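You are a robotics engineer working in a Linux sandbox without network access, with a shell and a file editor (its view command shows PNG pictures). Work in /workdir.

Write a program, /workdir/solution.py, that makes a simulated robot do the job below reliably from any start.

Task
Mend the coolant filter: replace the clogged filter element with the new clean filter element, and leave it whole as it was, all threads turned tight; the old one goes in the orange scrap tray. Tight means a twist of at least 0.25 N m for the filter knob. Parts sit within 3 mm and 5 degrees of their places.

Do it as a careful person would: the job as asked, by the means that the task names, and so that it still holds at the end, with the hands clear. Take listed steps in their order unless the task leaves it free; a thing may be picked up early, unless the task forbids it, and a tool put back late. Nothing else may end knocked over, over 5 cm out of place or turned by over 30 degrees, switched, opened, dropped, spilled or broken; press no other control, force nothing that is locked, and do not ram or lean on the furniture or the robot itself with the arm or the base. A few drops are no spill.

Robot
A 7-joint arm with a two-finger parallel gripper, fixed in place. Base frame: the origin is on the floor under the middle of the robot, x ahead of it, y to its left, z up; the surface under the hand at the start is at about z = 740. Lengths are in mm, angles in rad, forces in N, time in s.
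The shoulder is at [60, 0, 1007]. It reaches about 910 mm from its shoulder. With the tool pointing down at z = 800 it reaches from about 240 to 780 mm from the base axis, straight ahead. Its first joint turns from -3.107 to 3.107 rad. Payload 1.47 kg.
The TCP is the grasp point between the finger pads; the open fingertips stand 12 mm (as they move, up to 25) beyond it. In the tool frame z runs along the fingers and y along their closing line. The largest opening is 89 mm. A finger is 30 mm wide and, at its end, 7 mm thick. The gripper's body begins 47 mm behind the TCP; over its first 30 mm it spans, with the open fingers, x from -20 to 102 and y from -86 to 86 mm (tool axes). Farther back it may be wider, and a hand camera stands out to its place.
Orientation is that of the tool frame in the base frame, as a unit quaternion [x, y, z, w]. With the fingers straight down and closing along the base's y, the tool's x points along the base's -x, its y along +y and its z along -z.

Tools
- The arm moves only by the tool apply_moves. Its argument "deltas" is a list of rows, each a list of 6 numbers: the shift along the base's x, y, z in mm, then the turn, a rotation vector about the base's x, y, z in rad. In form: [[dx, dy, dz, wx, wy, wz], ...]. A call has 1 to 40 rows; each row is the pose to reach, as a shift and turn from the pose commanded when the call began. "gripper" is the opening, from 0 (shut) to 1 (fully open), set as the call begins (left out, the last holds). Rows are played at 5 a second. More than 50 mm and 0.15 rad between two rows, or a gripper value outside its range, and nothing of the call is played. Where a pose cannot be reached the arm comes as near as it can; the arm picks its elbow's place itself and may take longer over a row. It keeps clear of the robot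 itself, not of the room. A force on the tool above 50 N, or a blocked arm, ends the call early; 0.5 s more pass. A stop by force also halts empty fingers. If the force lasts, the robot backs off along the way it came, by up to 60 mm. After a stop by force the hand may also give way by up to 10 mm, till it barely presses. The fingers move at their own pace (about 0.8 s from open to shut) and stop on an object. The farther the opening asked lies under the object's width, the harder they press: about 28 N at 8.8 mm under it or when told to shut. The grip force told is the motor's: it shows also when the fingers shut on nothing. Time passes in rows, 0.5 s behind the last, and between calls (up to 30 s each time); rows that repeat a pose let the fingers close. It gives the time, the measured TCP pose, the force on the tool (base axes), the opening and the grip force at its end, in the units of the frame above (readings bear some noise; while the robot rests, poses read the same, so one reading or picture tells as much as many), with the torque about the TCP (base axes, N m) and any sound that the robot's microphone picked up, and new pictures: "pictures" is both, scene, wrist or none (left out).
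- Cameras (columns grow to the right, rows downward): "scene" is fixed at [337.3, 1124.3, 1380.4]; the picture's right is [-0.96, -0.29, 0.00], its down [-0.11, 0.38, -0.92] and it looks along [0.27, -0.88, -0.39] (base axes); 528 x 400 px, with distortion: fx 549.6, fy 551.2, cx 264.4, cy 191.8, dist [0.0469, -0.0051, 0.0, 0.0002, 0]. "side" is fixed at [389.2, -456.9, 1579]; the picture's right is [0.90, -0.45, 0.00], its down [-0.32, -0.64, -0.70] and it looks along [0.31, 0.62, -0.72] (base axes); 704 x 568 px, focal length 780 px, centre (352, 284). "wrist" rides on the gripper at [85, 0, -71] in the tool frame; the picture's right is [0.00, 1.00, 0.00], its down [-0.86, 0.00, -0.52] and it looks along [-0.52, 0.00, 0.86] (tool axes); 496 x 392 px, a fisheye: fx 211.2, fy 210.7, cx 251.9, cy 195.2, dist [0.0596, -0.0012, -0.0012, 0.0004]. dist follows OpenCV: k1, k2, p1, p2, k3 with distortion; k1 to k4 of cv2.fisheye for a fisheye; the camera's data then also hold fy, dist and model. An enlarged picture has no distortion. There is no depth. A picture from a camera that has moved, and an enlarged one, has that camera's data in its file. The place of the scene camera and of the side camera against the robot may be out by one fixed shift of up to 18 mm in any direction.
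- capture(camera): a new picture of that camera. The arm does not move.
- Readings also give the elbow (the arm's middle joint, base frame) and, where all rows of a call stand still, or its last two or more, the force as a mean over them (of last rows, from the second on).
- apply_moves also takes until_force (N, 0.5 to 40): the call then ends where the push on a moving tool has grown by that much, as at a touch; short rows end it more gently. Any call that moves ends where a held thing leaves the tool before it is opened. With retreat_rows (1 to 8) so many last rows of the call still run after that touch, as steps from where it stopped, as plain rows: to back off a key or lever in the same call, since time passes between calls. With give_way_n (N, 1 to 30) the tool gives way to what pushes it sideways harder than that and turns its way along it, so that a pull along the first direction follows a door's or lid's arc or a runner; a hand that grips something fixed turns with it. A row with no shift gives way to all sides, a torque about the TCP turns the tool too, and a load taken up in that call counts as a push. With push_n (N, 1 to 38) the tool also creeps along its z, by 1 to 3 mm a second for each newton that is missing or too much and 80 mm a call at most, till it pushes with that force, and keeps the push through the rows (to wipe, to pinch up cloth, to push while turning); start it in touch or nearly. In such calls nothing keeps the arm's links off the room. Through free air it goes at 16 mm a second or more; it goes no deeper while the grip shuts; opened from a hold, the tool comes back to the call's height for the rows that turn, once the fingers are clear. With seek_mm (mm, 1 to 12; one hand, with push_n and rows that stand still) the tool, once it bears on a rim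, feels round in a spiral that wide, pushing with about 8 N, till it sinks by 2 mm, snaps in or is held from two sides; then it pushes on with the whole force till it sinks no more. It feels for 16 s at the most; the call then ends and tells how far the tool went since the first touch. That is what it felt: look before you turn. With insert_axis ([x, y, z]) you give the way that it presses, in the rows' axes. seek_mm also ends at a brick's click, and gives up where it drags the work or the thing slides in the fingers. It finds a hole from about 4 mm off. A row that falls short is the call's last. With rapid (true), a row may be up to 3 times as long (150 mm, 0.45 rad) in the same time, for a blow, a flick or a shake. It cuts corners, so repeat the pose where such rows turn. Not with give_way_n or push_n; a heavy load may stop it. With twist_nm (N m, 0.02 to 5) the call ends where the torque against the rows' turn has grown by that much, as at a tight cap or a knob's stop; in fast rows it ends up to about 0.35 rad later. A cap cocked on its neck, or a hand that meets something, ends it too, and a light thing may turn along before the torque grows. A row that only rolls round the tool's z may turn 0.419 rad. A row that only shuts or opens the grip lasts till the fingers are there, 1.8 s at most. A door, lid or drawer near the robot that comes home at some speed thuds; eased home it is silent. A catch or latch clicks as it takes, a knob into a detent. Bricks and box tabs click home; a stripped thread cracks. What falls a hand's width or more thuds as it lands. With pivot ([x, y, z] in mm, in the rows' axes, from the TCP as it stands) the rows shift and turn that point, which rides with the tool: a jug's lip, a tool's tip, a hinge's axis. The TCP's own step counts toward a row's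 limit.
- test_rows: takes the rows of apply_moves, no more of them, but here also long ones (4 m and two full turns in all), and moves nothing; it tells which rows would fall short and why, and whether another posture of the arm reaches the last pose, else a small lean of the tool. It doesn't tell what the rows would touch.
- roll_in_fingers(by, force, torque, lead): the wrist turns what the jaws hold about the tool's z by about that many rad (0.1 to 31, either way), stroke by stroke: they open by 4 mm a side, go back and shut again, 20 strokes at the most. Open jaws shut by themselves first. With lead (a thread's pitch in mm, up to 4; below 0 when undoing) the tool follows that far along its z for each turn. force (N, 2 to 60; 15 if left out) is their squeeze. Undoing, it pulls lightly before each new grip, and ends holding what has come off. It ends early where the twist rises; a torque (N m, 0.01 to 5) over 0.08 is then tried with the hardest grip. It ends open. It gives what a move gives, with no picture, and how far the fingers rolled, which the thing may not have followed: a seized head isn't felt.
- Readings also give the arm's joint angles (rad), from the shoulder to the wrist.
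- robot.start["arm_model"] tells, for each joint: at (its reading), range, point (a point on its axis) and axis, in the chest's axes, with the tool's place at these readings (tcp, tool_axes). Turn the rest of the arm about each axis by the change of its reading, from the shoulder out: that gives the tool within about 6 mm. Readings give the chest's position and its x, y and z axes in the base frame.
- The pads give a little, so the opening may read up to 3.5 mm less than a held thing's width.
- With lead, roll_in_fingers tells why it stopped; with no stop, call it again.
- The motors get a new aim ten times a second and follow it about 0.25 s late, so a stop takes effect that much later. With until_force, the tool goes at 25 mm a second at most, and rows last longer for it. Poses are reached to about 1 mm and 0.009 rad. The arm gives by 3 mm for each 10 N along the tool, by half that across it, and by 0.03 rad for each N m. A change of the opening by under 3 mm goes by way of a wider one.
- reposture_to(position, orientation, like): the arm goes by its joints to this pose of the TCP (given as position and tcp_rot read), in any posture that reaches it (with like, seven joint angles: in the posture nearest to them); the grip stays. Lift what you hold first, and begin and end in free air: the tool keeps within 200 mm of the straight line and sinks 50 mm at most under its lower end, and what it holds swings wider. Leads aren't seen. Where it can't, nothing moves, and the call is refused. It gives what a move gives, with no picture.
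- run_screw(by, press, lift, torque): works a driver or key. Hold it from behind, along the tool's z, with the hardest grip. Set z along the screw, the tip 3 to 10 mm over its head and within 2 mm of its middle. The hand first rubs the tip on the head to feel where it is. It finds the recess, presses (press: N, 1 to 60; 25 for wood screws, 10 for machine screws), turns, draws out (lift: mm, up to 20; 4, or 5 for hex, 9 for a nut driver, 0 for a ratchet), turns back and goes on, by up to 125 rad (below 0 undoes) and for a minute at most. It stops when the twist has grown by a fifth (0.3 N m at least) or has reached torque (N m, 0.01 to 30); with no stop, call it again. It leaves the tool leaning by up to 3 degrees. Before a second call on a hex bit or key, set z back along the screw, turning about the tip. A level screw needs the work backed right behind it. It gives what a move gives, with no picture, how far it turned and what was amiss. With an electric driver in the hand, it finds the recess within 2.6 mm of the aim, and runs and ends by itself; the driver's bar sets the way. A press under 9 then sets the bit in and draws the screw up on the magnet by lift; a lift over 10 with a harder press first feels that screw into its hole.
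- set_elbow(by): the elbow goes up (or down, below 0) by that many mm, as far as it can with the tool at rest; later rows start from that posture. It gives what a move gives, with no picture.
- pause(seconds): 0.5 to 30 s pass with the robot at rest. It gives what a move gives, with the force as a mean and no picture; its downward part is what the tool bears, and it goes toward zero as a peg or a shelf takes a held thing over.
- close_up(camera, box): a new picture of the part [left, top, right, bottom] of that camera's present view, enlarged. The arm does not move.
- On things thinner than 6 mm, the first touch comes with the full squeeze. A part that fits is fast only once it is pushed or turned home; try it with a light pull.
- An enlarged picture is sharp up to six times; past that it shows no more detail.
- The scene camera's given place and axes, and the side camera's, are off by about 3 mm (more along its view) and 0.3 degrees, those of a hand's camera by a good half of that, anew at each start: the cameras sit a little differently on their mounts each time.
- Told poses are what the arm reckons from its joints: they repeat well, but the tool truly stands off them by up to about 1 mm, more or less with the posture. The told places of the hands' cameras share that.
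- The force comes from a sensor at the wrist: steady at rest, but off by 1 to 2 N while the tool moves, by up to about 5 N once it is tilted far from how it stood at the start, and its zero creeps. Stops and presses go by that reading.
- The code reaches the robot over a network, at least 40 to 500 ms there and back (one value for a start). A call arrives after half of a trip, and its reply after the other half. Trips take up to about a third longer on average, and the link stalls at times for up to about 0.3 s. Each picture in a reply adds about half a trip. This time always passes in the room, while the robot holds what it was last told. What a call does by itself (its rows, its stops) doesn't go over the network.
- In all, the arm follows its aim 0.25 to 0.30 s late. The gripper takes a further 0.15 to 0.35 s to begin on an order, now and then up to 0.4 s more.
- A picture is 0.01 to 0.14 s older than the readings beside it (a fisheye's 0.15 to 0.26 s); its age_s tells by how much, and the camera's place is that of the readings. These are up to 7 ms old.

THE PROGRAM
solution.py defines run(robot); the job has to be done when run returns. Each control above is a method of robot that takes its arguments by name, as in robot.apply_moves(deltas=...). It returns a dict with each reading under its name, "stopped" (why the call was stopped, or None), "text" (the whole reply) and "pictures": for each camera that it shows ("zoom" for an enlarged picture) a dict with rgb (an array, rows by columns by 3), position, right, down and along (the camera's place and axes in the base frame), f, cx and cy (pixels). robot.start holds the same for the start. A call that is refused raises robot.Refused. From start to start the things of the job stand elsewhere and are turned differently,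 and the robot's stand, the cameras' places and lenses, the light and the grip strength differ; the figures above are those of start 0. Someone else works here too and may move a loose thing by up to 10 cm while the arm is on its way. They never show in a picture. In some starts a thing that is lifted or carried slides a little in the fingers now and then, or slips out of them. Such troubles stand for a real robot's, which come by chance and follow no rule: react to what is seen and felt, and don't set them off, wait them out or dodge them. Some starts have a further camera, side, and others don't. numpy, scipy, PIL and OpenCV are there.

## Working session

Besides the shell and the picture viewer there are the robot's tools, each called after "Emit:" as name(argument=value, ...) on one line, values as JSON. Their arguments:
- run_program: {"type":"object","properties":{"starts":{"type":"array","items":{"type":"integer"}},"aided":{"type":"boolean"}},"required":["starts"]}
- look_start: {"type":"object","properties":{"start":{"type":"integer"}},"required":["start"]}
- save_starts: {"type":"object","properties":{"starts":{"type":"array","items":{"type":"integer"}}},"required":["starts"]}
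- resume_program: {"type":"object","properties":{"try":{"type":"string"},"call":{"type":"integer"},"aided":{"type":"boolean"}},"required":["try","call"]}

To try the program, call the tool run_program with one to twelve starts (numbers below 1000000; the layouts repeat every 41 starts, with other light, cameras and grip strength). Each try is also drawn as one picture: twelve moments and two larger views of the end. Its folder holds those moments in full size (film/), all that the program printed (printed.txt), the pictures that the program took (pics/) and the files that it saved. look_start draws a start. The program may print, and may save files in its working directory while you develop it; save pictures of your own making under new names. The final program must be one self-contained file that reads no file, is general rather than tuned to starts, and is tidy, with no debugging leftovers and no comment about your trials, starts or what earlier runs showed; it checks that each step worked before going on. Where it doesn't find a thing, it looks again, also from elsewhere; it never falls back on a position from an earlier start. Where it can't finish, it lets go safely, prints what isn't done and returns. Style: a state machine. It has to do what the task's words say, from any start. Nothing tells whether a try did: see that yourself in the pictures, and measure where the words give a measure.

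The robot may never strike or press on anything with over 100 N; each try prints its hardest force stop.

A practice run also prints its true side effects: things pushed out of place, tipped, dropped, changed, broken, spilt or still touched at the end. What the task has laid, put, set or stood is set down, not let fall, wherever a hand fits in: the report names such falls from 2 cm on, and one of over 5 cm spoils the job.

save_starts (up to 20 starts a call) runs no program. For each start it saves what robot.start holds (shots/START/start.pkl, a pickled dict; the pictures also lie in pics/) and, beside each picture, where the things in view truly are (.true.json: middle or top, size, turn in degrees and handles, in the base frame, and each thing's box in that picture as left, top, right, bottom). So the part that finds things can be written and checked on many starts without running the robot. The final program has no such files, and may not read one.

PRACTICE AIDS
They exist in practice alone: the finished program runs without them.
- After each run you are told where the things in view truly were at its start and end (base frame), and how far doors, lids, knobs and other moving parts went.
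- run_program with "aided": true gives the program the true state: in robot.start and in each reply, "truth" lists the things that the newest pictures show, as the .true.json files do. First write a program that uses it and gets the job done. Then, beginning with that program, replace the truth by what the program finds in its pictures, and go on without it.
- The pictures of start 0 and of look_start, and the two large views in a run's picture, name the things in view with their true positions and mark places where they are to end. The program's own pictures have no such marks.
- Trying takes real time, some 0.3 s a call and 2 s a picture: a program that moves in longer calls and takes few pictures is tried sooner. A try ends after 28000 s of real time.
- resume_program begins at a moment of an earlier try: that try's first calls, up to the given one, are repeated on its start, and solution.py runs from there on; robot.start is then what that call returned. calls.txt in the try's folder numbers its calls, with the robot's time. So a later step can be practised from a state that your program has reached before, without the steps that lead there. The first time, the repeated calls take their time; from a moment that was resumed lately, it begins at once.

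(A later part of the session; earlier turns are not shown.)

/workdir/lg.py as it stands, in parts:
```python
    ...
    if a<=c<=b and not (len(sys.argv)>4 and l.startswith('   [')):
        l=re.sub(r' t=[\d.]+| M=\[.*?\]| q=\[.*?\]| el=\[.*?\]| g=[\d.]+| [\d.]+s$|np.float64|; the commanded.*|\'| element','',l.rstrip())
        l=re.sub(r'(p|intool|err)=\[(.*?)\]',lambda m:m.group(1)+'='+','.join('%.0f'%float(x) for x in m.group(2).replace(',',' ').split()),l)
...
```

Emit:
run_program(starts=[3,14,15,17,18,19,41,42,43,46,48,59], aided=true)

```text
start 3: the program ran to its end; ended at 834 s after 277 calls; force stops 0; side effects: none; picture: runs/017_start3/film.png
truly, at the start (base frame, mm): clean filter element middle [703.0, 88.0, 775.0], turned 47.0 degrees; filter bowl middle [630.0, 30.0, 817.0], turned -90.0 degrees; filter knob middle [629.0, 30.0, 873.0], turned -90.0 degrees; orange scrap tray top [511.0, 286.0, 744.0], turned -80.0 degrees
truly, at the end (base frame, mm): clean filter element middle [630.0, 30.0, 811.0], turned 78.0 degrees; filter bowl middle [630.0, 30.0, 817.0], turned -69.0 degrees; filter knob middle [629.0, 30.0, 873.0], turned -107.0 degrees; clogged filter element middle [514.0, 288.0, 779.0], turned -63.0 degrees; orange scrap tray top [511.0, 286.0, 744.0], turned -80.0 degrees
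HOOK dropped knob at [586.16  34.19 920.83]
Could not unscrew the knob and set it aside: the knob slipped out of the fingers
HOOK dropped bowl at [604.55  29.73 952.16]
Could not put the bowl back: the bowl slipped out of the fingers
Done: the element is changed, the old one is in the tray, the knob bears 0.45 N m.
END INSPECT {'REMOVE_KNOB': 1, 'FIT_BOWL': 1}

start 14: the program ran to its end; ended at 949 s after 433 calls; force stops 0; side effects: none; picture: runs/017_start14/film.png
truly, at the start (base frame, mm): clean filter element middle [646.0, -67.0, 775.0], turned -127.0 degrees; filter bowl middle [680.0, 80.0, 817.0], turned -90.0 degrees; filter knob middle [679.0, 80.0, 873.0], turned -90.0 degrees; orange scrap tray top [621.0, 339.0, 744.0], turned -95.0 degrees
truly, at the end (base frame, mm): clean filter element middle [681.0, 80.0, 811.0], turned -113.0 degrees; filter bowl middle [680.0, 81.0, 817.0], turned -97.0 degrees; filter knob middle [429.0, 352.0, 754.0], turned 1.0 degrees; clogged filter element middle [612.0, 336.0, 766.0], turned 30.0 degrees; orange scrap tray top [621.0, 340.0, 744.0], turned -95.0 degrees; scrap tray middle [621.0, 340.0, 757.0], turned -95.0 degrees
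HOOK dropped knob at [544.73  80.39 920.82]
Could not unscrew the knob and set it aside: the knob slipped out of the fingers
HOOK dropped clogged element at [652.88 198.28 939.65]
Could not put the clogged element in the scrap tray: the clogged element slipped out of the fingers
Could not start the knob on its thread: cannot get a straight grip on the knob
Could not start the knob on its thread: the arm fell short of a pose
Could not start the knob on its thread: the arm fell short of a pose
Could not start the knob on its thread: the arm fell short of a pose
Could not start the knob on its thread: the arm fell short of a pose
Could not start the knob on its thread: the arm fell short of a pose
Could not start the knob on its thread: the arm fell short of a pose
Could not start the knob on its thread: the arm fell short of a pose
Could not start the knob on its thread: the arm fell short of a pose
Could not start the knob on its thread: the arm fell short of a pose
Could not start the knob on its thread: the arm fell short of a pose
Could not start the knob on its thread: the arm fell short of a pose
Not done: start the knob on its thread; screw the knob down; make sure that the knob is tight; look the work over
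Could not set down what is held: the arm fell short of a pose
END START_KNOB {'REMOVE_KNOB': 1, 'SCRAP_ELEMENT': 1, 'START_KNOB': 12}

start 15: the program ran to its end; ended at 1697 s after 767 calls; force stops 0; side effects: none; picture: runs/017_start15/film.png
truly, at the start (base frame, mm): clean filter element middle [566.0, -49.0, 775.0], turned 84.0 degrees; filter bowl middle [630.0, 130.0, 817.0], turned -90.0 degrees; filter knob middle [629.0, 130.0, 873.0], turned -90.0 degrees; orange scrap tray top [456.0, 244.0, 744.0], turned -102.0 degrees
truly, at the end (base frame, mm): clean filter element middle [630.0, 130.0, 811.0], turned 115.0 degrees; filter bowl middle [630.0, 131.0, 817.0], turned -93.0 degrees; filter knob middle [515.0, -167.0, 757.0], turned 117.0 degrees; clogged filter element middle [456.0, 244.0, 779.0], turned -74.0 degrees; orange scrap tray top [456.0, 244.0, 744.0], turned -102.0 degrees; filter leaflet middle [875.0, 38.0, 873.0], turned -106.0 degrees; scrap tray middle [456.0, 244.0, 757.0], turned -102.0 degrees
HOOK dropped clean element at [621.33 109.67 940.75]
Could not fit the clean element: the clean element slipped out of the fingers
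HOOK dropped knob at [495.03  67.38 920.54]
Could not start the knob on its thread: the knob slipped out of the fingers
Could not start the knob on its thread: cannot get a straight grip on the knob
Could not start the knob on its thread: cannot get a straight grip on the knob
Could not start the knob on its thread: cannot get a straight grip on the knob
Could not start the knob on its thread: the knob did not come to rest where it should
Could not start the knob on its thread: the arm fell short of a pose
Could not start the knob on its thread: the arm fell short of a pose
Could not start the knob on its thread: the arm fell short of a pose
Could not start the knob on its thread: the arm fell short of a pose
Could not start the knob on its thread: the arm fell short of a pose
Could not start the knob on its thread: the arm fell short of a pose
Could not start the knob on its thread: the arm fell short of a pose
Not done: start the knob on its thread; screw the knob down; make sure that the knob is tight; look the work over
Could not set down what is held: the arm fell short of a pose
END START_KNOB {'FIT_ELEMENT': 1, 'START_KNOB': 12}

start 17: the program ran to its end; ended at 472 s after 207 calls; force stops 0; side effects: cf worn was dropped, not set down; picture: runs/017_start17/film.png
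truly, at the start (base frame, mm): clean filter element middle [557.0, 164.0, 775.0], turned 71.0 degrees; filter bowl middle [680.0, 80.0, 817.0], turned -90.0 degrees; filter knob middle [679.0, 80.0, 873.0], turned -90.0 degrees; orange scrap tray top [666.0, 289.0, 744.0], turned -91.0 degrees
truly, at the end (base frame, mm): clean filter element middle [680.0, 81.0, 811.0], turned 64.0 degrees; filter bowl middle [879.0, -205.0, 768.0], turned -14.0 degrees; filter knob middle [540.0, 59.0, 755.0], turned 83.0 degrees; clogged filter element middle [667.0, 292.0, 779.0], turned -62.0 degrees; orange scrap tray top [666.0, 289.0, 744.0], turned -91.0 degrees
HOOK dropped bowl at [668.35 -10.99 952.19]
Could not lift off the bowl: the bowl slipped out of the fingers
HOOK dropped clogged element at [670.08 242.27 939.95]
Could not put the clogged element in the scrap tray: the clogged element slipped out of the fingers
Could not put the bowl back: the bowl is out of reach
Could not put the bowl back: the bowl is out of reach
Could not put the bowl back: the bowl is out of reach
Could not put the bowl back: the bowl is out of reach
Could not put the bowl back: the bowl is out of reach
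Could not put the bowl back: the bowl is out of reach
Could not put the bowl back: the bowl is out of reach
Could not put the bowl back: the bowl is out of reach
Could not put the bowl back: the bowl is out of reach
Could not put the bowl back: the bowl is out of reach
Could not put the bowl back: the bowl is out of reach
Could not put the bowl back: the bowl is out of reach
Not done: put the bowl back; start the knob on its thread; screw the knob down; make sure that the knob is tight; look the work over
END FIT_BOWL {'REMOVE_BOWL': 1, 'SCRAP_ELEMENT': 1, 'FIT_BOWL': 12}

start 18: the program ran to its end; ended at 940 s after 393 calls; force stops 0; side effects: none; picture: runs/017_start18/film.png
truly, at the start (base frame, mm): clean filter element middle [485.0, -239.0, 775.0], turned 54.0 degrees; filter bowl middle [630.0, -20.0, 817.0], turned -90.0 degrees; filter knob middle [629.0, -20.0, 873.0], turned -90.0 degrees; orange scrap tray top [498.0, 225.0, 744.0], turned -107.0 degrees; scrap tray middle [498.0, 225.0, 757.0], turned -107.0 degrees
truly, at the end (base frame, mm): clean filter element middle [630.0, -20.0, 811.0], turned 151.0 degrees; filter bowl middle [630.0, -20.0, 817.0], turned -80.0 degrees; filter knob middle [630.0, -21.0, 873.0], turned 4.0 degrees; clogged filter element middle [501.0, 225.0, 779.0], turned -58.0 degrees; orange scrap tray top [498.0, 225.0, 744.0], turned -107.0 degrees; scrap tray middle [498.0, 225.0, 757.0], turned -107.0 degrees
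Could not fit the clean element: a move was stopped: stopped in row 8: the held thing left the tool; the commanded pose is now the measured one
HOOK dropped clean element at [ 551.28 -139.81  940.24]
Could not fit the clean element: the clean element slipped out of the fingers
Could not put the bowl back: a move was stopped: stopped in row 7: the held thing left the tool; the commanded pose is now the measured one
HOOK dropped knob at [498.74 -19.84 920.69]
Could not start the knob on its thread: the knob slipped out of the fingers
Done: the element is changed, the old one is in the tray, the knob bears 0.42 N m.
END INSPECT {'FIT_ELEMENT': 2, 'FIT_BOWL': 1, 'START_KNOB': 1}

start 19: the program ran to its end; ended at 1166 s after 434 calls; force stops 0; side effects: none; picture: runs/017_start19/film.png
truly, at the start (base frame, mm): clean filter element middle [680.0, -100.0, 775.0], turned 162.0 degrees; filter bowl middle [730.0, 80.0, 817.0], turned -90.0 degrees; filter knob middle [729.0, 80.0, 873.0], turned -90.0 degrees; orange scrap tray top [612.0, 258.0, 744.0], turned -69.0 degrees; scrap tray middle [612.0, 258.0, 757.0], turned -69.0 degrees
truly, at the end (base frame, mm): clean filter element middle [729.0, 81.0, 811.0], turned -179.0 degrees; filter bowl middle [731.0, 81.0, 817.0], turned -89.0 degrees; filter knob middle [729.0, 80.0, 873.0], turned -67.0 degrees; clogged filter element middle [612.0, 260.0, 779.0], turned -67.0 degrees; orange scrap tray top [612.0, 258.0, 744.0], turned -69.0 degrees
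HOOK dropped knob at [606.89  80.03 920.84]
Could not unscrew the knob and set it aside: the knob slipped out of the fingers
HOOK dropped bowl at [686.98  61.05 952.05]
Could not put the bowl back: the bowl slipped out of the fingers
Could not put the bowl back: the bowl is nowhere to be seen
Done: the element is changed, the old one is in the tray, the knob bears 0.53 N m.
END INSPECT {'REMOVE_KNOB': 1, 'FIT_BOWL': 2}

start 41: the program ran to its end; ended at 1171 s after 637 calls; force stops 0; side effects: none; picture: runs/017_start41/film.png
truly, at the start (base frame, mm): clean filter element middle [621.0, 6.0, 775.0], turned 100.0 degrees; filter bowl middle [730.0, 30.0, 817.0], turned -90.0 degrees; filter knob middle [729.0, 30.0, 873.0], turned -90.0 degrees; orange scrap tray top [648.0, 258.0, 744.0], turned -55.0 degrees
truly, at the end (base frame, mm): clean filter element middle [413.0, -382.0, 761.0], turned -131.0 degrees; filter bowl middle [560.0, 101.0, 781.0], turned -83.0 degrees; filter knob middle [641.0, -120.0, 755.0], turned 55.0 degrees; clogged filter element middle [648.0, 257.0, 779.0], turned -63.0 degrees; orange scrap tray top [648.0, 258.0, 744.0], turned -55.0 degrees
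nt at [680.03  25.4  940.43]
Could not fit the clean element: the clean element slipped out of the fingers
Could not fit the clean element: cannot get a straight grip on the clean element
Could not fit the clean element: cannot get a straight grip on the clean element
Could not fit the clean element: cannot get a straight grip on the clean element
Could not fit the clean element: the clean element did not come to rest where it should
Could not fit the clean element: the clean element did not come to rest where it should
Could not fit the clean element: the clean element did not come to rest where it should
Could not fit the clean element: the clean element did not come to rest where it should
Could not fit the clean element: the clean element did not come to rest where it should
Could not fit the clean element: the clean element did not come to rest where it should
Could not fit the clean element: the clean element did not come to rest where it should
Traceback (most recent call last):
  File "solution.py", line 1582, in w
    try: r=f(self)
           ~^^^^^^
  File "solution.py", line 1378, in fit_element
    self.fit(self.clean, [STUD_TIP_Z, STUD_TIP_Z - 30, SEAT_Z])
    ~~~~~~~~^^^^^^^^^^^^^^^^^^^^^^^^^^^^^^^^^^^^^^^^^^^^^^^^^^^
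  File "solution.py", line 1520, in fit
    self.hold_squarely(part)
    ~~~~~~~~~~~~~~~~~~^^^^^^
  File "solution.py", line 1511, in hold_squarely
    hand.set_aside(540 * unit(at_height(self.arm.pose.p, 0)))
    ~~~~~~~~~~~~~~^^^^^^^^^^^^^^^^^^^^^^^^^^^^^^^^^^^^^^^^^^^
  File "solution.py", line 1179, in set_a
Could not fit the clean element: it found no way there; nothing moved
Not done: fit the clean element; put the bowl back; start the knob on its thread; screw the knob down; make sure that the knob is tight; look the work over
Traceback (most recent call last):
  File "solution.py", line 1582, in w
    try: r=f(self)
           ~^^^^^^
  File "solution.py", line 1451, in give_up
    self.hand.set_aside(self.arm.pose.p)
    ~~~~~~~~~~~~~~~~~~~^^^^^^^^^^^^^^^^^
  File "solution.py", line 1179, in set_aside
    self.travel(self.overhead(self.placing(R, place, BENCH_Z)))
    ~~~~~~~~~~~^^^^^^^^^^^^^^^^^^^^^^^^^^^^^^^^^^^^^^^^^^^^^^^^
  File "solution.py", line 921, in travel
    arm.unwind()
    ~~~~~~~~~~^^
  File "solution.py", line 788, in unwind
    self.take_over(self.robot.reposture_to(position=self.pose.p.tolist(
Could not set down what is held: it found no way there; nothing moved
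END FIT_ELEMENT {'FIT_ELEMENT': 12}

start 42: the program ran to its end; ended at 912 s after 386 calls; force stops 0; side effects: none; picture: runs/017_start42/film.png
truly, at the start (base frame, mm): clean filter element middle [591.0, 26.0, 775.0], turned 129.0 degrees; filter bowl middle [730.0, 130.0, 817.0], turned -90.0 degrees; filter knob middle [729.0, 130.0, 873.0], turned -90.0 degrees; orange scrap tray top [629.0, 367.0, 744.0], turned -58.0 degrees
truly, at the end (base frame, mm): clean filter element middle [730.0, 130.0, 811.0], turned 180.0 degrees; filter bowl middle [730.0, 131.0, 817.0], turned 57.0 degrees; filter knob middle [730.0, 129.0, 873.0], turned -17.0 degrees; clogged filter element middle [628.0, 373.0, 779.0], turned -71.0 degrees; orange scrap tray top [629.0, 367.0, 744.0], turned -58.0 degrees
HOOK dropped bowl at [704.31 -14.93 951.6 ]
Could not lift off the bowl: the bowl slipped out of the fingers
HOOK dropped clean element at [670.44  86.69 940.9 ]
Could not fit the clean element: the clean element slipped out of the fingers
Could not put the bowl back: a move was stopped: stopped in row 16: the held thing left the tool; the commanded pose is now the measured one
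Could not put the bowl back: a move was stopped: stopped in row 15: the held thing left the tool; the commanded pose is now the measured one
Could not put the bowl back: the bowl slipped out of the fingers
Could not put the bowl back: a move was stopped: stopped in row 7: the held thing left the tool; the commanded pose is now the measured one
Done: the element is changed, the old one is in the tray, the knob bears 0.49 N m.
END INSPECT {'REMOVE_BOWL': 1, 'FIT_ELEMENT': 1, 'FIT_BOWL': 4}

start 43: the program ran to its end; ended at 801 s after 327 calls; force stops 0; side effects: none; picture: runs/017_start43/film.png
truly, at the start (base frame, mm): clean filter element middle [444.0, -83.0, 775.0], turned -170.0 degrees; filter bowl middle [680.0, -20.0, 817.0], turned -90.0 degrees; filter knob middle [679.0, -20.0, 873.0], turned -90.0 degrees; orange scrap tray top [565.0, 181.0, 744.0], turned -99.0 degrees
truly, at the end (base frame, mm): clean filter element middle [680.0, -19.0, 811.0], turned -163.0 degrees; filter bowl middle [680.0, -20.0, 817.0], turned 109.0 degrees; filter knob middle [679.0, -19.0, 873.0], turned -145.0 degrees; clogged filter element middle [568.0, 185.0, 779.0], turned -78.0 degrees; orange scrap tray top [565.0, 181.0, 744.0], turned -99.0 degrees; scrap tray middle [565.0, 181.0, 757.0], turned -99.0 degrees
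HOOK dropped bowl at [681.16 -88.17 952.75]
Could not put the bowl back: the bowl slipped out of the fingers
HOOK dropped knob at [675.05 -20.51 920.67]
Could not start the knob on its thread: the knob slipped out of the fingers
Done: the element is changed, the old one is in the tray, the knob bears 0.47 N m.
END INSPECT {'FIT_BOWL': 1, 'START_KNOB': 1}

start 46: the program ran to its end; ended at 466 s after 143 calls; force stops 8, the hardest at 71 N; side effects: cf worn was dropped, not set down; picture: runs/017_start46/film.png
truly, at the start (base frame, mm): clean filter element middle [489.0, 82.0, 775.0], turned -140.0 degrees; filter bowl middle [630.0, 80.0, 817.0], turned -90.0 degrees; filter knob middle [629.0, 80.0, 873.0], turned -90.0 degrees; orange scrap tray top [645.0, 328.0, 744.0], turned -103.0 degrees
truly, at the end (base frame, mm): clean filter element middle [489.0, 82.0, 775.0], turned -140.0 degrees; filter bowl middle [501.0, 201.0, 781.0], turned -68.0 degrees; filter knob middle [622.0, -80.0, 755.0], turned 91.0 degrees; clogged filter element middle [550.0, 196.0, 762.0], turned -180.0 degrees; orange scrap tray top [645.0, 328.0, 744.0], turned -103.0 degrees; scrap tray middle [645.0, 328.0, 757.0], turned -103.0 degrees; filter leaflet middle [889.0, 159.0, 873.0], turned -88.0 degrees
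HOOK dropped clogged element at [631.25 104.2  939.82]
Could not put the clogged element in the scrap tray: the clogged element slipped out of the fingers
Could not put the clogged element in the scrap tray: the arm fell short of a pose
Could not put the clogged element in the scrap tray: a move was stopped: stopped in row 6: the force on the tool passed its limit at 50 N (the readings are from after the stop); the commanded pose is now the measured one
Could not put the clogged element in the scrap tray: a move was stopped: stopped in row 6: the force on the tool passed its limit at 50 N (the readings are from after the stop); the commanded pose is now the measured one
Could not put the clogged element in the scrap tray: the arm fell short of a pose
Could not put the clogged element in the scrap tray: a move was stopped: stopped in row 5: the force on the tool passed its limit at 50 N (the readings are from after the stop); the commanded pose is now the measured one
Could not put the clogged element in the scrap tray: a move was stopped: stopped in row 6: the force on the tool passed its limit at 50 N (the readings are from after the stop); the commanded pose is now the measured one
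Could not put the clogged element in the scrap tray: a move was stopped: stopped in row 5: the force on the tool passed its limit at 50 N (the readings are from after the stop); the commanded pose is now the measured one
Could not put the clogged element in the scrap tray: a move was stopped: stopped in row 5: the force on the tool passed its limit at 50 N (the readings are from after the stop); the commanded pose is now the measured one
Could not put the clogged element in the scrap tray: the arm fell short of a pose
Could not put the clogged element in the scrap tray: a move was stopped: stopped in row 6: the force on the tool passed its limit at 71 N (the readings are from after the stop); the commanded pose is now the measured one
Could not put the clogged element in the scrap tray: a move was stopped: stopped in row 6: the force on the tool passed its limit at 54 N (the readings are from after the stop); the commanded pose is now the measured one
Not done: put the clogged element in the scrap tray; fit the clean element; put the bowl back; start the knob on its thread; screw the knob down; make sure that the knob is tight; look the work over
END SCRAP_ELEMENT {'SCRAP_ELEMENT': 12}

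start 48: the program ran to its end; ended at 540 s after 193 calls; force stops 0; side effects: none; picture: runs/017_start48/film.png
truly, at the start (base frame, mm): clean filter element middle [460.0, 59.0, 775.0], turned -159.0 degrees; filter bowl middle [630.0, 130.0, 817.0], turned -90.0 degrees; filter knob middle [629.0, 130.0, 873.0], turned -90.0 degrees; orange scrap tray top [614.0, 378.0, 744.0], turned -80.0 degrees
truly, at the end (base frame, mm): clean filter element middle [630.0, 130.0, 811.0], turned -156.0 degrees; filter bowl middle [782.0, -124.0, 768.0], turned -178.0 degrees; filter knob middle [482.0, 180.0, 755.0], turned 86.0 degrees; clogged filter element middle [616.0, 381.0, 779.0], turned -73.0 degrees; orange scrap tray top [614.0, 378.0, 744.0], turned -80.0 degrees
HOOK dropped bowl at [626.9   81.53 952.27]
Could not lift off the bowl: the bowl slipped out of the fingers
Could not put the bowl back: the bowl is out of reach
Could not put the bowl back: the bowl is out of reach
Could not put the bowl back: the bowl is out of reach
Could not put the bowl back: the bowl is out of reach
Could not put the bowl back: the bowl is out of reach
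Could not put the bowl back: the bowl is out of reach
Could not put the bowl back: the bowl is out of reach
Could not put the bowl back: the bowl is out of reach
Could not put the bowl back: the bowl is out of reach
Could not put the bowl back: the bowl is out of reach
Could not put the bowl back: the bowl is out of reach
Could not put the bowl back: the bowl is out of reach
Not done: put the bowl back; start the knob on its thread; screw the knob down; make sure that the knob is tight; look the work over
END FIT_BOWL {'REMOVE_BOWL': 1, 'FIT_BOWL': 12}

start 59: the program ran to its end; ended at 720 s after 329 calls; force stops 0; side effects: none; picture: runs/017_start59/film.png
truly, at the start (base frame, mm): clean filter element middle [485.0, -239.0, 775.0], turned 54.0 degrees; filter bowl middle [630.0, -20.0, 817.0], turned -90.0 degrees; filter knob middle [629.0, -20.0, 873.0], turned -90.0 degrees; orange scrap tray top [498.0, 225.0, 744.0], turned -107.0 degrees
truly, at the end (base frame, mm): clean filter element middle [629.0, -20.0, 811.0], turned 76.0 degrees; filter bowl middle [543.0, -105.0, 781.0], turned -17.0 degrees; filter knob middle [483.0, -20.0, 755.0], turned 77.0 degrees; clogged filter element middle [497.0, 229.0, 779.0], turned -76.0 degrees; orange scrap tray top [498.0, 225.0, 744.0], turned -107.0 degrees; filter leaflet middle [881.0, -139.0, 873.0], turned -80.0 degrees; scrap tray middle [498.0, 225.0, 757.0], turned -107.0 degrees
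)
    ~~~~~~~~~~~~~~~~~~^^^^^^
  File "solution.py", line 1511, in hold_squarely
    hand.set_aside(540 * unit(at_height(self.arm.pose.p, 0)))
    ~~~~~~~~~~~~~~^^^^^^^^^^^^^^^^^^^^^^^^^^^^^^^^^^^^^^^^^^^
  Fi
Could not put the bowl back: it found no way there; nothing moved
Traceback (most recent call last):
  File "solution.py", line 1582, in w
    try: r=f(self)
           ~^^^^^^
  File "solution.py", line 1382, in fit_bowl
    self.fit(self.bowl, [SEAT_Z + ELEMENT.height, SEAT_Z + 13, SEAT_Z + 6, SEAT_Z])
    ~~~~~~~~^^^^^^^^^^^^^^^^^^^^^^^^^^^^^^^^^^^^^^^^^^^^^^^^^^^^^^^^^^^^^^^^^^^^^^^
  File "solution.py", line 1520, in fit
    self.hold_squarely(part)
    ~~~~~~~~~~~~~~~~~~^^^^^^
  File "solution.py", line 1511, in hold_squarely
    hand.set_aside(540 * unit(at_height(self.arm.pose.p, 0)))
    ~~~~~~~~~~~~~~^^^^^^^^^^^^^^^^^^^^^^^^^^^^^^^^^^^^^^^^^^^
Could not put the bowl back: it found no way there; nothing moved
Traceback (most recent call last):
  File "solution.py", line 1582, in w
    try: r=f(self)
           ~^^^^^^
  File "solution.py", line 1382, in fit_bowl
    self.fit(self.bowl, [SEAT_Z + ELEMENT.height, SEAT_Z + 13, SEAT_Z + 6, SEAT_Z])
    ~~~~~~~~^^^^^^^^^^^^^^^^^^^^^^^^^^^^^^^^^^^^^^^^^^^^^^^^^^^^^^^^^^^^^^^^^^^^^^^
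  File "solution.py", line 1520, in fit
    self.hold_squarely(part)
    ~~~~~~~~~~~~~~~~~~^^^^^^
  File "solution.py", line 1511, in hold_squarely
    hand.set_aside(540 * unit(at_height(self.arm.pose.p, 0)))
    ~~~~~~~~~~~~~~^^^^^^^^^^^^^^^^^^^^^^^^^^^^^^^^^^^^^^^^^^^
Could not put the bowl back: it found no way there; nothing moved
Not done: put the bowl back; start the knob on its thread; screw the knob down; make sure that the knob is tight; look the work over
Traceback (most recent call last):
  File "solution.py", line 1582, in w
    try: r=f(self)
           ~^^^^^^
  File "solution.py", line 1451, in give_up
    self.hand.set_aside(self.arm.pose.p)
    ~~~~~~~~~~~~~~~~~~~^^^^^^^^^^^^^^^^^
  File "solution.py", line 1179, in set_aside
    self.travel(self.overhead(self.placing(R, place, BENCH_Z)))
    ~~~~~~~~~~~^^^^^^^^^^^^^^^^^^^^^^^^^^^^^^^^^^^^^^^^^^^^^^^^
  File "solution.py", line 921, in travel
    arm.unwind()
    ~~~~~~~~~~^^
  File "solution.py", line 788, in unwind
    self.take_over(self.robot.reposture_to(position=self.pose.p.tolist(
Could not set down what is held: it found no way there; nothing moved
END FIT_BOWL {'REMOVE_BOWL': 1, 'SCRAP_ELEMENT': 1, 'FIT_ELEMENT': 2, 'FIT_BOWL': 12}
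```

```bash
cd /workdir; sed -n '/HOOK/,$p' runs/017_start46/log.txt | head -32 | sed "s/ M=\[[^]]*\]//; s/np.float64//; s/; the commanded.*//" | cut -c1-330
```

```text
HOOK dropped clogged element at [631.25 104.2  939.82]
Could not put the clogged element in the scrap tray: the clogged element slipped out of the fingers
== RECOVER t=362.7 call=102
   [103] t=363.9 3  p=[648.3, 324.0, 940.3] F=[-0.1, 0.2, 0.0] w=29.6 g=0.0 q=[0.3, 0.8, 0.5, 1.0, -0.3, 1.4, -1.4] el=[293.0, 88.0, 1170.0] q7=-1.445
   [104] t=365.4 2 {'gripper': 0.67} p=[648.3, 324.0, 940.3] F=[-0.2, 0.3, -0.1] w=59.6 g=0.0 q=[0.3, 0.8, 0.5, 1.0, -0.3, 1.4, -1.4] el=[293.0, 88.0, 1170.0] q7=-1.445
   [105] t=366.4 2 {'until_force': 15} p=[648.3, 324.0, 940.3] F=[-0.3, 0.3, -0.2] w=59.6 g=0.1 q=[0.3, 0.8, 0.5, 1.0, -0.3, 1.4, -1.4] el=[293.0, 88.0, 1170.0] q7=-1.445
== SCRAP_ELEMENT t=366.4 call=105
   [106] t=371.0 20 {'gripper': 1.0} p=[453.4, 37.1, 1145.7] F=[-0.2, 0.1, 0.0] w=88.8 g=0.0 q=[-0.2, -0.7, 0.2, 2.3, 0.2, 1.0, -0.2] el=[-86.0, 38.0, 1263.0] q7=-0.166
   [107] t=372.0 2 {'gripper': 1.0} p=[453.8, 36.5, 1145.8] F=[-0.2, 0.3, 0.0] w=88.8 g=0.0 q=[-0.2, -0.7, 0.2, 2.3, 0.2, 1.0, -0.2] el=[-86.0, 38.0, 1264.0] q7=-0.168
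  TRAY (array([644., 328., 744.]), 80) ([645.0, 328.0, 744.0], -103.0)
  FIT [109] clogged element n=25 p=[549.35 196.13 761.65] ax=[-0.01  1.    0.01] tilt=89.7 sup=0.79 col=0.69 intool=[-104.89 -151.63  384.57] lean=114.9 err=[-0.65  0.13 -0.35] ttilt=90 0.8s
   [110] t=378.1 18 {'gripper': (0.74)} p=[549.9, 127.4, 921.8] F=[0.0, 0.1, 0.1] w=65.5 g=0.1 q=[0.1, 0.3, -0.3, 2.0, 1.1, 1.3, -2.3] el=[189.0, 5.0, 1275.0] q7=-2.271
   [111] t=379.9 6 {'gripper': (0.74)} p=[556.5, 132.3, 822.0] F=[-5.7, 6.7, 31.7] w=67.2 g=5.1 q=[0.1, 0.5, -0.2, 2.1, 1.2, 1.1, -2.6] el=[234.0, 13.0, 1248.0] q7=-2.55
Could not put the clogged element in the scrap tray: the arm fell short of a pose
== RECOVER t=379.9 call=111
   [112] t=381.1 3  p=[556.5, 132.2, 821.9] F=[-5.5, 6.8, 31.3] w=67.6 g=4.8 q=[0.1, 0.5, -0.2, 2.1, 1.2, 1.1, -2.6] el=[234.0, 13.0, 1248.0] q7=-2.55
   [113] t=383.3 24 {'until_force': 15} p=[551.4, 132.6, 829.2] F=[0.0, 0.0, 0.0] w=65.5 g=0.1 q=[0.1, 0.5, -0.2, 2.0, 1.1, 1.2, -2.5] el=[236.0, 10.0, 1247.0] q7=-2.464 stopped in row 8: TOUCH
   [114] t=388.5 23 {'until_force': 15} p=[551.5, 132.6, 924.9] F=[0.2, 0.1, -0.4] w=65.5 g=0.0 q=[0.1, 0.3, -0.2, 2.0, 1.0, 1.3, -2.3] el=[188.0, 4.0, 1276.0] q7=-2.272
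== SCRAP_ELEMENT t=388.5 call=114
   [115] t=390.2 7 {'gripper': (0.74)} p=[546.9, 129.3, 840.9] F=[-0.1, 0.7, 0.2] w=65.5 g=0.0 q=[0.1, 0.5, -0.2, 2.0, 1.1, 1.3, -2.4] el=[236.0, 4.0, 1247.0] q7=-2.386 stops so far: 1, the hardest at 50 N stopped in row 6: the force on the tool passed its limit at 50 N (the readings are from after the stop)
Could not put the clogged element in the scrap tray: a move was stopped: stopped in row 6: the force on the tool passed its limit at 50 N (the readings are from after the stop)
== RECOVER t=390.2 call=115
   [116] t=391.4 3  p=[546.9, 129.2, 841.1] F=[0.1, 0.2, -0.2] w=65.5 g=0.0 q=[0.1, 0.5, -0.2, 2.0, 1.1, 1.3, -2.4] el=[236.0, 4.0, 1247.0] q7=-2.384 stops so far: 1, the hardest at 50 N
   [117] t=396.0 20 {'until_force': 15} p=[546.6, 129.2, 922.9] F=[0.0, 0.2, -0.3] w=65.5 g=0.1 q=[0.1, 0.3, -0.2, 2.0, 1.0, 1.3, -2.2] el=[194.0, -0.0, 1273.0] q7=-2.227 stops so far: 1, the hardest at 50 N
== SCRAP_ELEMENT t=396.0 call=117
   [118] t=397.9 6 {'gripper': (0.74)} p=[555.9, 133.1, 825.6] F=[0.0, -0.2, 0.0] w=69.9 g=0.2 q=[0.1, 0.4, -0.2, 2.1, 1.2, 1.1, -2.5] el=[234.0, 6.0, 1248.0] q7=-2.522 stops so far: 2, the hardest at 50 N stopped in row 6: the force on the tool passed its limit at 50 N (the readings are from after the stop)
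Could not put the clogged element in the scrap tray: a move was stopped: stopped in row 6: the force on the tool passed its limit at 50 N (the readings are from after the stop)
== RECOVER t=397.9 call=118
   [119] t=399.1 3  p=[555.3, 133.2, 825.9] F=[-0.7, 0.6, 0.4] w=66.8 g=0.1 q=[0.1, 0.5, -0.2, 2.0, 1.2, 1.1, -2.5] el=[235.0, 5.0, 1248.0] q7=-2.512 stops so far: 2, the hardest at 50 N
   [120] t=404.4 23 {'until_force': 15} p=[555.2, 133.0, 924.1] F=[-0.1, 0.1, -0.3] w=66.8 g=0.0 q=[0.1, 0.3, -0.2, 2.0, 1.1, 1.2, -2.3] el=[184.0, 1.0, 1278.0] q7=-2.311 stops so far: 2, the hardest at 50 N
== SCRAP_ELEMENT t=404.4 call=120
   [121] t=406.4 7 {'gripper': (0.74)} p=[555.6, 131.9, 823.5] F=[-7.0, 6.7, 34.2] w=68.5 g=5.6 q=[0.1, 0.4, -0.1, 2.1, 1.2, 1.1, -2.5] el=[233.0, 4.0, 1249.0] q7=-2.543 stops so far: 2, the hardest at 50 N
```

View /workdir/runs/017_start46/film.png

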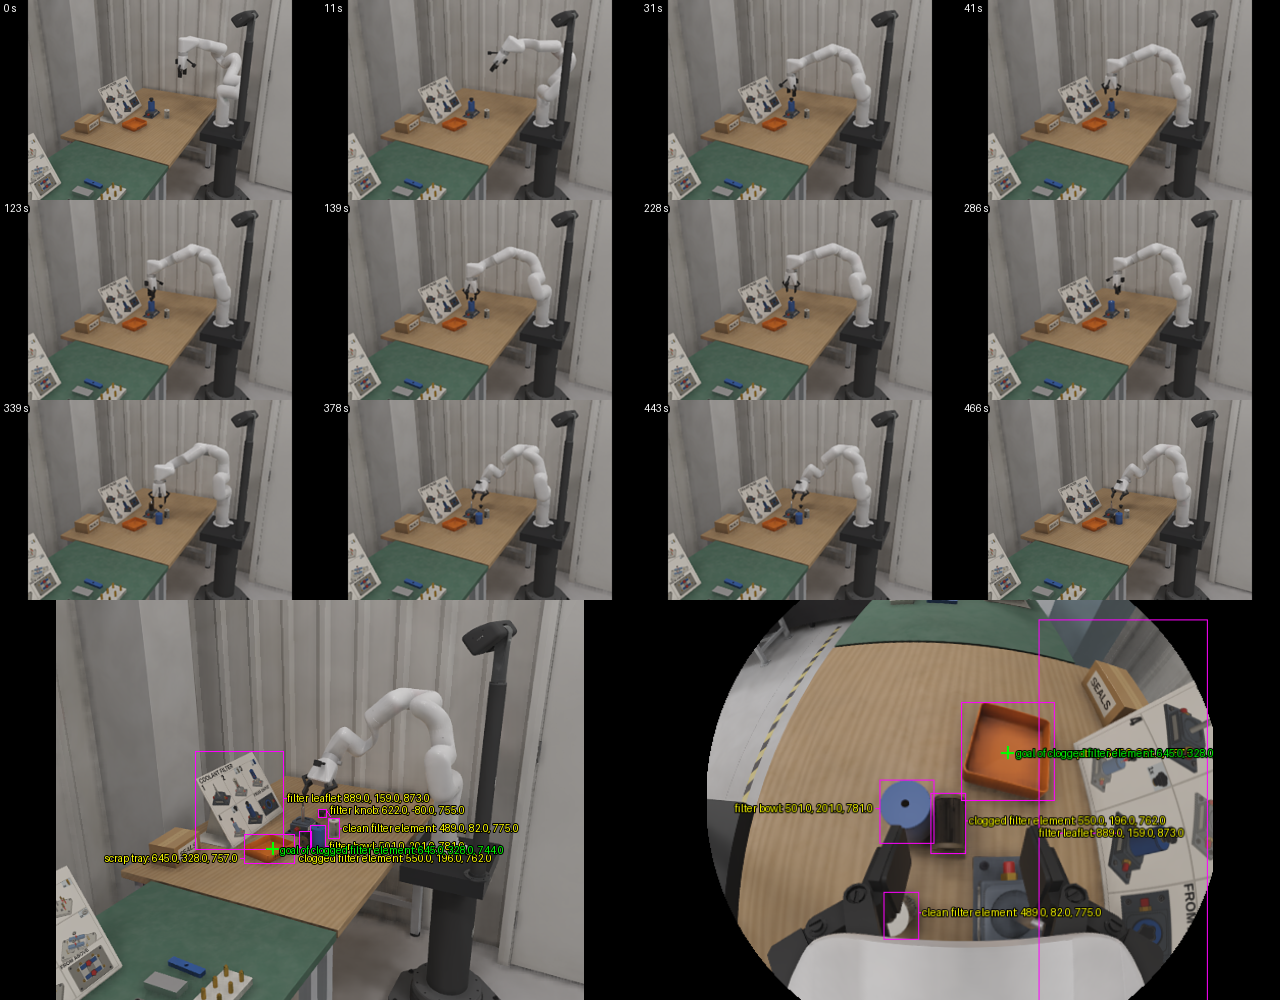

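```bash
cd /workdir && ls && cat build.sh && cat src/a_head.py src/b_shape.py
```

```text
build.sh
dev.py
dv.py
ed.py
fallback_014.py
h_drop.py
h_look.py
h_post.py
lg.py
lib0.py
mont.py
pics
rep.py
runs
shots
show.py
solution.py
src
start0
summ.py
t1.py
t10.py
t11.py
t12.py
t13.py
t14.py
t2.py
t3.py
t4.py
t5.py
t6.py
t7.py
t8.py
t9.py
v
wides.py
#!/bin/bash
# build.sh [extra files...]: no args = final program
cd /workdir; cat src/*.py "$@" > solution.py; python3 -c "import solution" && wc -l solution.py
"""Replace the clogged element of the coolant filter.

A state machine (class Job) unscrews the knob, lifts off the bowl, sets the old
element down in the scrap tray, and puts the clean element, the bowl and the
knob back on the stud.  Every part is found in the hand camera's pictures by
fitting its outline, on the bench as well as in the fingers.
Lengths are in mm, angles in rad, forces in N, torques in N m.
"""
from collections import Counter, namedtuple
from enum import Enum
from functools import cached_property
from itertools import product

import cv2
import numpy as np
from scipy import ndimage
from scipy.spatial.distance import cdist
from scipy.spatial.transform import Rotation

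X, Y, Z = np.eye(3)

BENCH_Z = 740.0
SEAT_Z = BENCH_Z + 36.0         # where the element and the bowl stand on the filter's head
STUD_TIP_Z = SEAT_Z + 91.0
TRAY_FLOOR_Z = BENCH_Z + 4.0
TRAY_RIM_Z = BENCH_Z + 35.0
TRAY_SIZE = np.array([150.0, 130.0])
THREAD_PITCH = 1.25
LOOSENING_TORQUE = 1.0
TIGHTENING_TORQUE = 0.42
TIGHT_TORQUE = 0.25 + 0.05      # what the task asks for, and a margin for the sensor's noise


class Setback(Exception):
    """A step did not work; the job has to take stock before it goes on."""


class Lost(Setback):
    """A search of the whole bench has found nothing."""


# ------------------------------------------------------------------ geometry

def unit(v):
    return v / np.maximum(np.linalg.norm(v, axis=-1, keepdims=True), 1e-9)


def turn(vector):
    """The rotation matrix of a rotation vector."""
    return Rotation.from_rotvec(vector).as_matrix()


def turn_vector(matrix):
    return Rotation.from_matrix(matrix).as_rotvec()


def angle_between(a, b):
    return np.arctan2(np.linalg.norm(np.cross(a, b)), a @ b)


def swing(a, b):
    """The shortest rotation vector that takes direction a to direction b."""
    return unit(np.cross(a, b)) * angle_between(a, b)


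def wrap(angle, period=2 * np.pi):
    return (angle + period / 2) % period - period / 2


def heading_of(v):
    return np.arctan2(v[1], v[0])


def at_height(point, z):
    return np.array([point[0], point[1], z], float)


def level_distance(a, b):
    return np.hypot(a[..., 0] - b[..., 0], a[..., 1] - b[..., 1])


def pointing_down(yaw):
    """Tool axes with the fingers straight down and the camera toward yaw."""
    return turn(yaw * Z) @ np.diag([1.0, -1.0, -1.0])


def grid(half_sizes, step):
    """Offsets that fill a box."""
    ticks = [step * np.arange(-int(h / step), int(h / step) + 1) for h in half_sizes]
    return np.stack(np.meshgrid(*ticks, indexing="ij"), -1).reshape(-1, len(ticks))


def ramp(value, zero, one):
    return np.clip((value - zero) / (one - zero), 0.0, 1.0)


class Pose:
    """A place p and axes R (as columns)."""

    def __init__(self, p, R=np.eye(3)):
        self.p = np.array(p, float)
        self.R = np.array(R, float)

    def __matmul__(self, other):
        return Pose(self.apply(other.p), self.R @ other.R)

    @property
    def axis(self):
        return self.R[:, 2]

    def apply(self, points):
        return points @ self.R.T + self.p

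    def local(self, points):
        return (points - self.p) @ self.R

    def inverse(self):
        return Pose(-self.p @ self.R, self.R.T)

    def shifted(self, shift):
        return Pose(self.p + shift, self.R)

    def at_height(self, z):
        return Pose(at_height(self.p, z), self.R)

    def upended(self):
        return Pose(self.p, self.R * [1, -1, -1])


# -------------------------------------------------------------------- shapes

class Shape:
    """A round or five-lobed solid about its z axis, with the origin at half height.

    Each row of the profile, from the foot up, gives: height, radius, depth of
    the lobes, and whether a line shows there.  A cover is a second shape that
    stands on its top and hides some of it.
    """
    SIDES = 60
    LOBES = 5

    def __init__(self, profile, cover=None):
        self.profile, self.cover = np.array(profile, float), cover
        self.height = self.profile[-1, 0]
        self.profile[:, 0] -= self.height / 2
        self.radius = (self.profile[:, 1] + self.profile[:, 2]).max()
        self.lobed = bool(self.profile[:, 2].any())
        rings = [self.profile[0]]
        for low, high in zip(self.profile, self.profile[1:]):
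            pieces = int((high[0] - low[0]) / 2.5) + 1
            rings += [(low + (high - low) * k / pieces) * [1, 1, 1, 0] for k in range(1, pieces)]
            rings.append(high)
        self._build_mesh(np.array(rings))

    def _build_mesh(self, rings):
        angles = np.arange(self.SIDES) * 2 * np.pi / self.SIDES
        r = rings[:, 1:2] + rings[:, 2:3] * np.cos(self.LOBES * angles)
        here = np.stack([r * np.cos(angles), r * np.sin(angles), rings[:, :1] + 0 * r], -1)
        beside = np.roll(here, -1, 1)
        normals = unit(np.cross(beside[1:] - here[:-1], here[1:] - beside[:-1]))

        def joined(around, upward):
            return np.concatenate([around.reshape(-1, 3), upward.reshape(-1, 3)])

        self.vertices = here.reshape(-1, 3)
        self.faces = ((here[:-1] + beside[1:]) / 2).reshape(-1, 3)
        self.normals = normals.reshape(-1, 3)
        self.edge_points = joined((here + beside)[1:-1] / 2, (here[1:] + here[:-1]) / 2)
        self.edge_tangents = unit(joined((beside - here)[1:-1], here[1:] - here[:-1]))
        self.edge_sides = joined(normals[:-1], normals), joined(normals[1:], np.roll(normals, 1, 1))
        self.edge_drawn = np.zeros(len(self.edge_points), bool)
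        drawn = np.repeat(rings[1:-1, 3] > 0, self.SIDES)
        self.edge_drawn[:len(drawn)] = drawn

    def contains(self, points, skin=0.15):
        z = points[..., 2]
        radius, lobe = (np.interp(z, self.profile[:, 0], self.profile[:, k]) for k in (1, 2))
        radius = radius + lobe * np.cos(self.LOBES * np.arctan2(points[..., 1], points[..., 0]))
        return (np.abs(z) < self.height / 2 - skin) & (level_distance(points, 0 * Z) < radius - skin)

    def hides(self, points, eye):
        rays = points + np.arange(1.0, 36.0, 1.5)[:, None, None] * unit(eye - points)
        hidden = self.contains(rays)
        if self.cover is not None:
            hidden |= self.cover.contains(rays - Z * (self.height + self.cover.height) / 2, skin=-2.0)
        return hidden.any(0)

    def lines(self, eye):
        """Points and tangents of the outline and of the creases that show from eye."""
        to_eye = eye - self.edge_points
        left, right = (np.einsum("ij,ij->i", side, to_eye) > 0 for side in self.edge_sides)
        shown = np.flatnonzero((left != right) | (left & self.edge_drawn))
        shown = shown[~self.hides(self.edge_points[shown], eye)]
        return self.edge_points[shown], self.edge_tangents[shown]

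    def surface(self, eye, count=60):
        """Some points of the side that faces eye."""
        facing = np.maximum(np.einsum("ij,ij->i", self.normals, unit(eye - self.faces)) - 0.25, 0)
        share = np.cumsum(facing)
        points = self.faces[np.searchsorted(share, (np.arange(count) + 0.5) / count * share[-1])]
        return points if self.cover is None else points[~self.hides(points, eye)]

    def depth(self, R):
        """How far the solid reaches below its middle when it is turned by R."""
        return -(self.vertices @ R[2]).min()

    def spins(self, count=8):
        """The turns about its own axis that look different."""
        count = count if self.lobed else 1
        return [turn(Z * 2 * np.pi / self.LOBES * k / count) for k in range(count)]

    def resting_attitudes(self):
        """The ways to stand or lie on a level floor whose outlines differ."""
        standing = [turn(tilt * Y) @ spin for tilt in (0, np.pi)[:1 + self.lobed] for spin in self.spins(6)]
        lying = [min((turn(tilt * Y) @ spin for tilt in np.radians(range(55, 95))), key=self.depth)
                 for spin in self.spins(2)]
        headings = np.radians(range(0, 360, 15) if self.lobed else range(0, 180, 8))
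        return standing + [turn(heading * Z) @ R for heading in headings for R in lying]

    def leaning_attitudes(self):
        tilts = np.radians(range(20, 180, 20) if self.lobed else range(10, 90, 14))
        return [turn(heading * Z) @ turn(tilt * Y) @ spin for tilt in tilts for spin in self.spins(2)
                for heading in np.arange(0, 2 * np.pi, (tilts[1] - tilts[0]) / np.sin(tilt))]


BOWL_PROFILE = [(0, 25.6, 0, 0), (0, 25.7, 0, 1), (0, 28, 0, 1), (76, 28, 0, 1), (82, 28, 0, 1),
                (82, 4.7, 0, 1), (82, 4.6, 0, 0)]
BOWL = Shape(BOWL_PROFILE)
ELEMENT = Shape([(0, 9.3, 0, 0), (0, 9.4, 0, 1), (0, 21.8, 0, 1), (6, 22, 0, 1), (6.1, 21.3, 0, 0),
                 (63.9, 21.3, 0, 0), (64, 22, 0, 1), (70, 21.8, 0, 1), (70, 7.8, 0, 1), (70, 7.7, 0, 0)])
KNOB = Shape([(0, 4, 0, 0), (0, 10.1, 0, 1), (2.6, 10, 0, 1), (15.3, 10, 0, 0), (15.3, 15, 1.65, 0),
              (19, 17.45, 1.9, 0), (27, 17.45, 1.9, 0), (30, 15.2, 1.65, 1), (30, 1, 0, 0)])
BOWL_UNDER_KNOB = Shape(BOWL_PROFILE, cover=KNOB)


def looks_blue(warmth, lightness):
    return ramp(warmth, -0.7, -1.0)


def looks_black(warmth, lightness):
    glaring = ramp(warmth, -0.25, -0.4) * ramp(lightness, 0.0, -0.3)
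    return np.maximum(ramp(lightness, -0.7, -1.1), glaring) * ramp(warmth, -0.85, -0.65)


def looks_white(warmth, lightness):
    return ramp(warmth, -0.08, -0.22) * ramp(warmth, -0.75, -0.6) * ramp(lightness, -1.3, -0.9)


def looks_brown(warmth, lightness):
    return ramp(lightness, -0.1, -1.0) * ramp(warmth, -0.45, -0.3) * ramp(warmth, 0.9, 0.6)


def looks_orange(warmth, lightness):
    return ramp(warmth + 0.25 * lightness, 0.13, 0.28) * ramp(lightness, -1.9, -1.6)


def looks_odd(warmth, lightness):
    return ramp(np.abs(warmth) + 0.4 * np.abs(lightness), 0.2, 0.35)


def looks_like_bench(warmth, lightness):
    return (np.abs(warmth) < 0.25) & (lightness > -0.8)


class Part:
    """A loose part, and where it was last seen (None while that isn't known)."""

    def __init__(self, name, shape, looks, seat=SEAT_Z, grip_depth=10.0, ends_alike=False):
        self.name, self.shape, self.looks = name, shape, looks
        self.seat = seat                # height of its foot in the whole filter
        self.grip_depth = grip_depth    # how far under its top the TCP goes
        self.ends_alike = ends_alike    # it has a right way up that its outline doesn't tell
        self.pose = None
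        self.foot_belief = 0.0          # evidence that pose has the ends the right way round
        self.failed_grasps = []         # tool poses that came to nothing since it was last held

    def give_up_on(self, grasp):
        """Forget where the part is, and remember that this grasp came to nothing."""
        self.failed_grasps.append(grasp)
        self.pose = None

    def foot(self, pose):
        return pose.p - pose.axis * self.shape.height / 2

    def lowest(self, pose):
        return pose.p[2] - self.shape.depth(pose.R)

    def resting(self, place, floor, R=np.eye(3)):
        return Pose(at_height(place, floor + self.shape.depth(R)), R)
```

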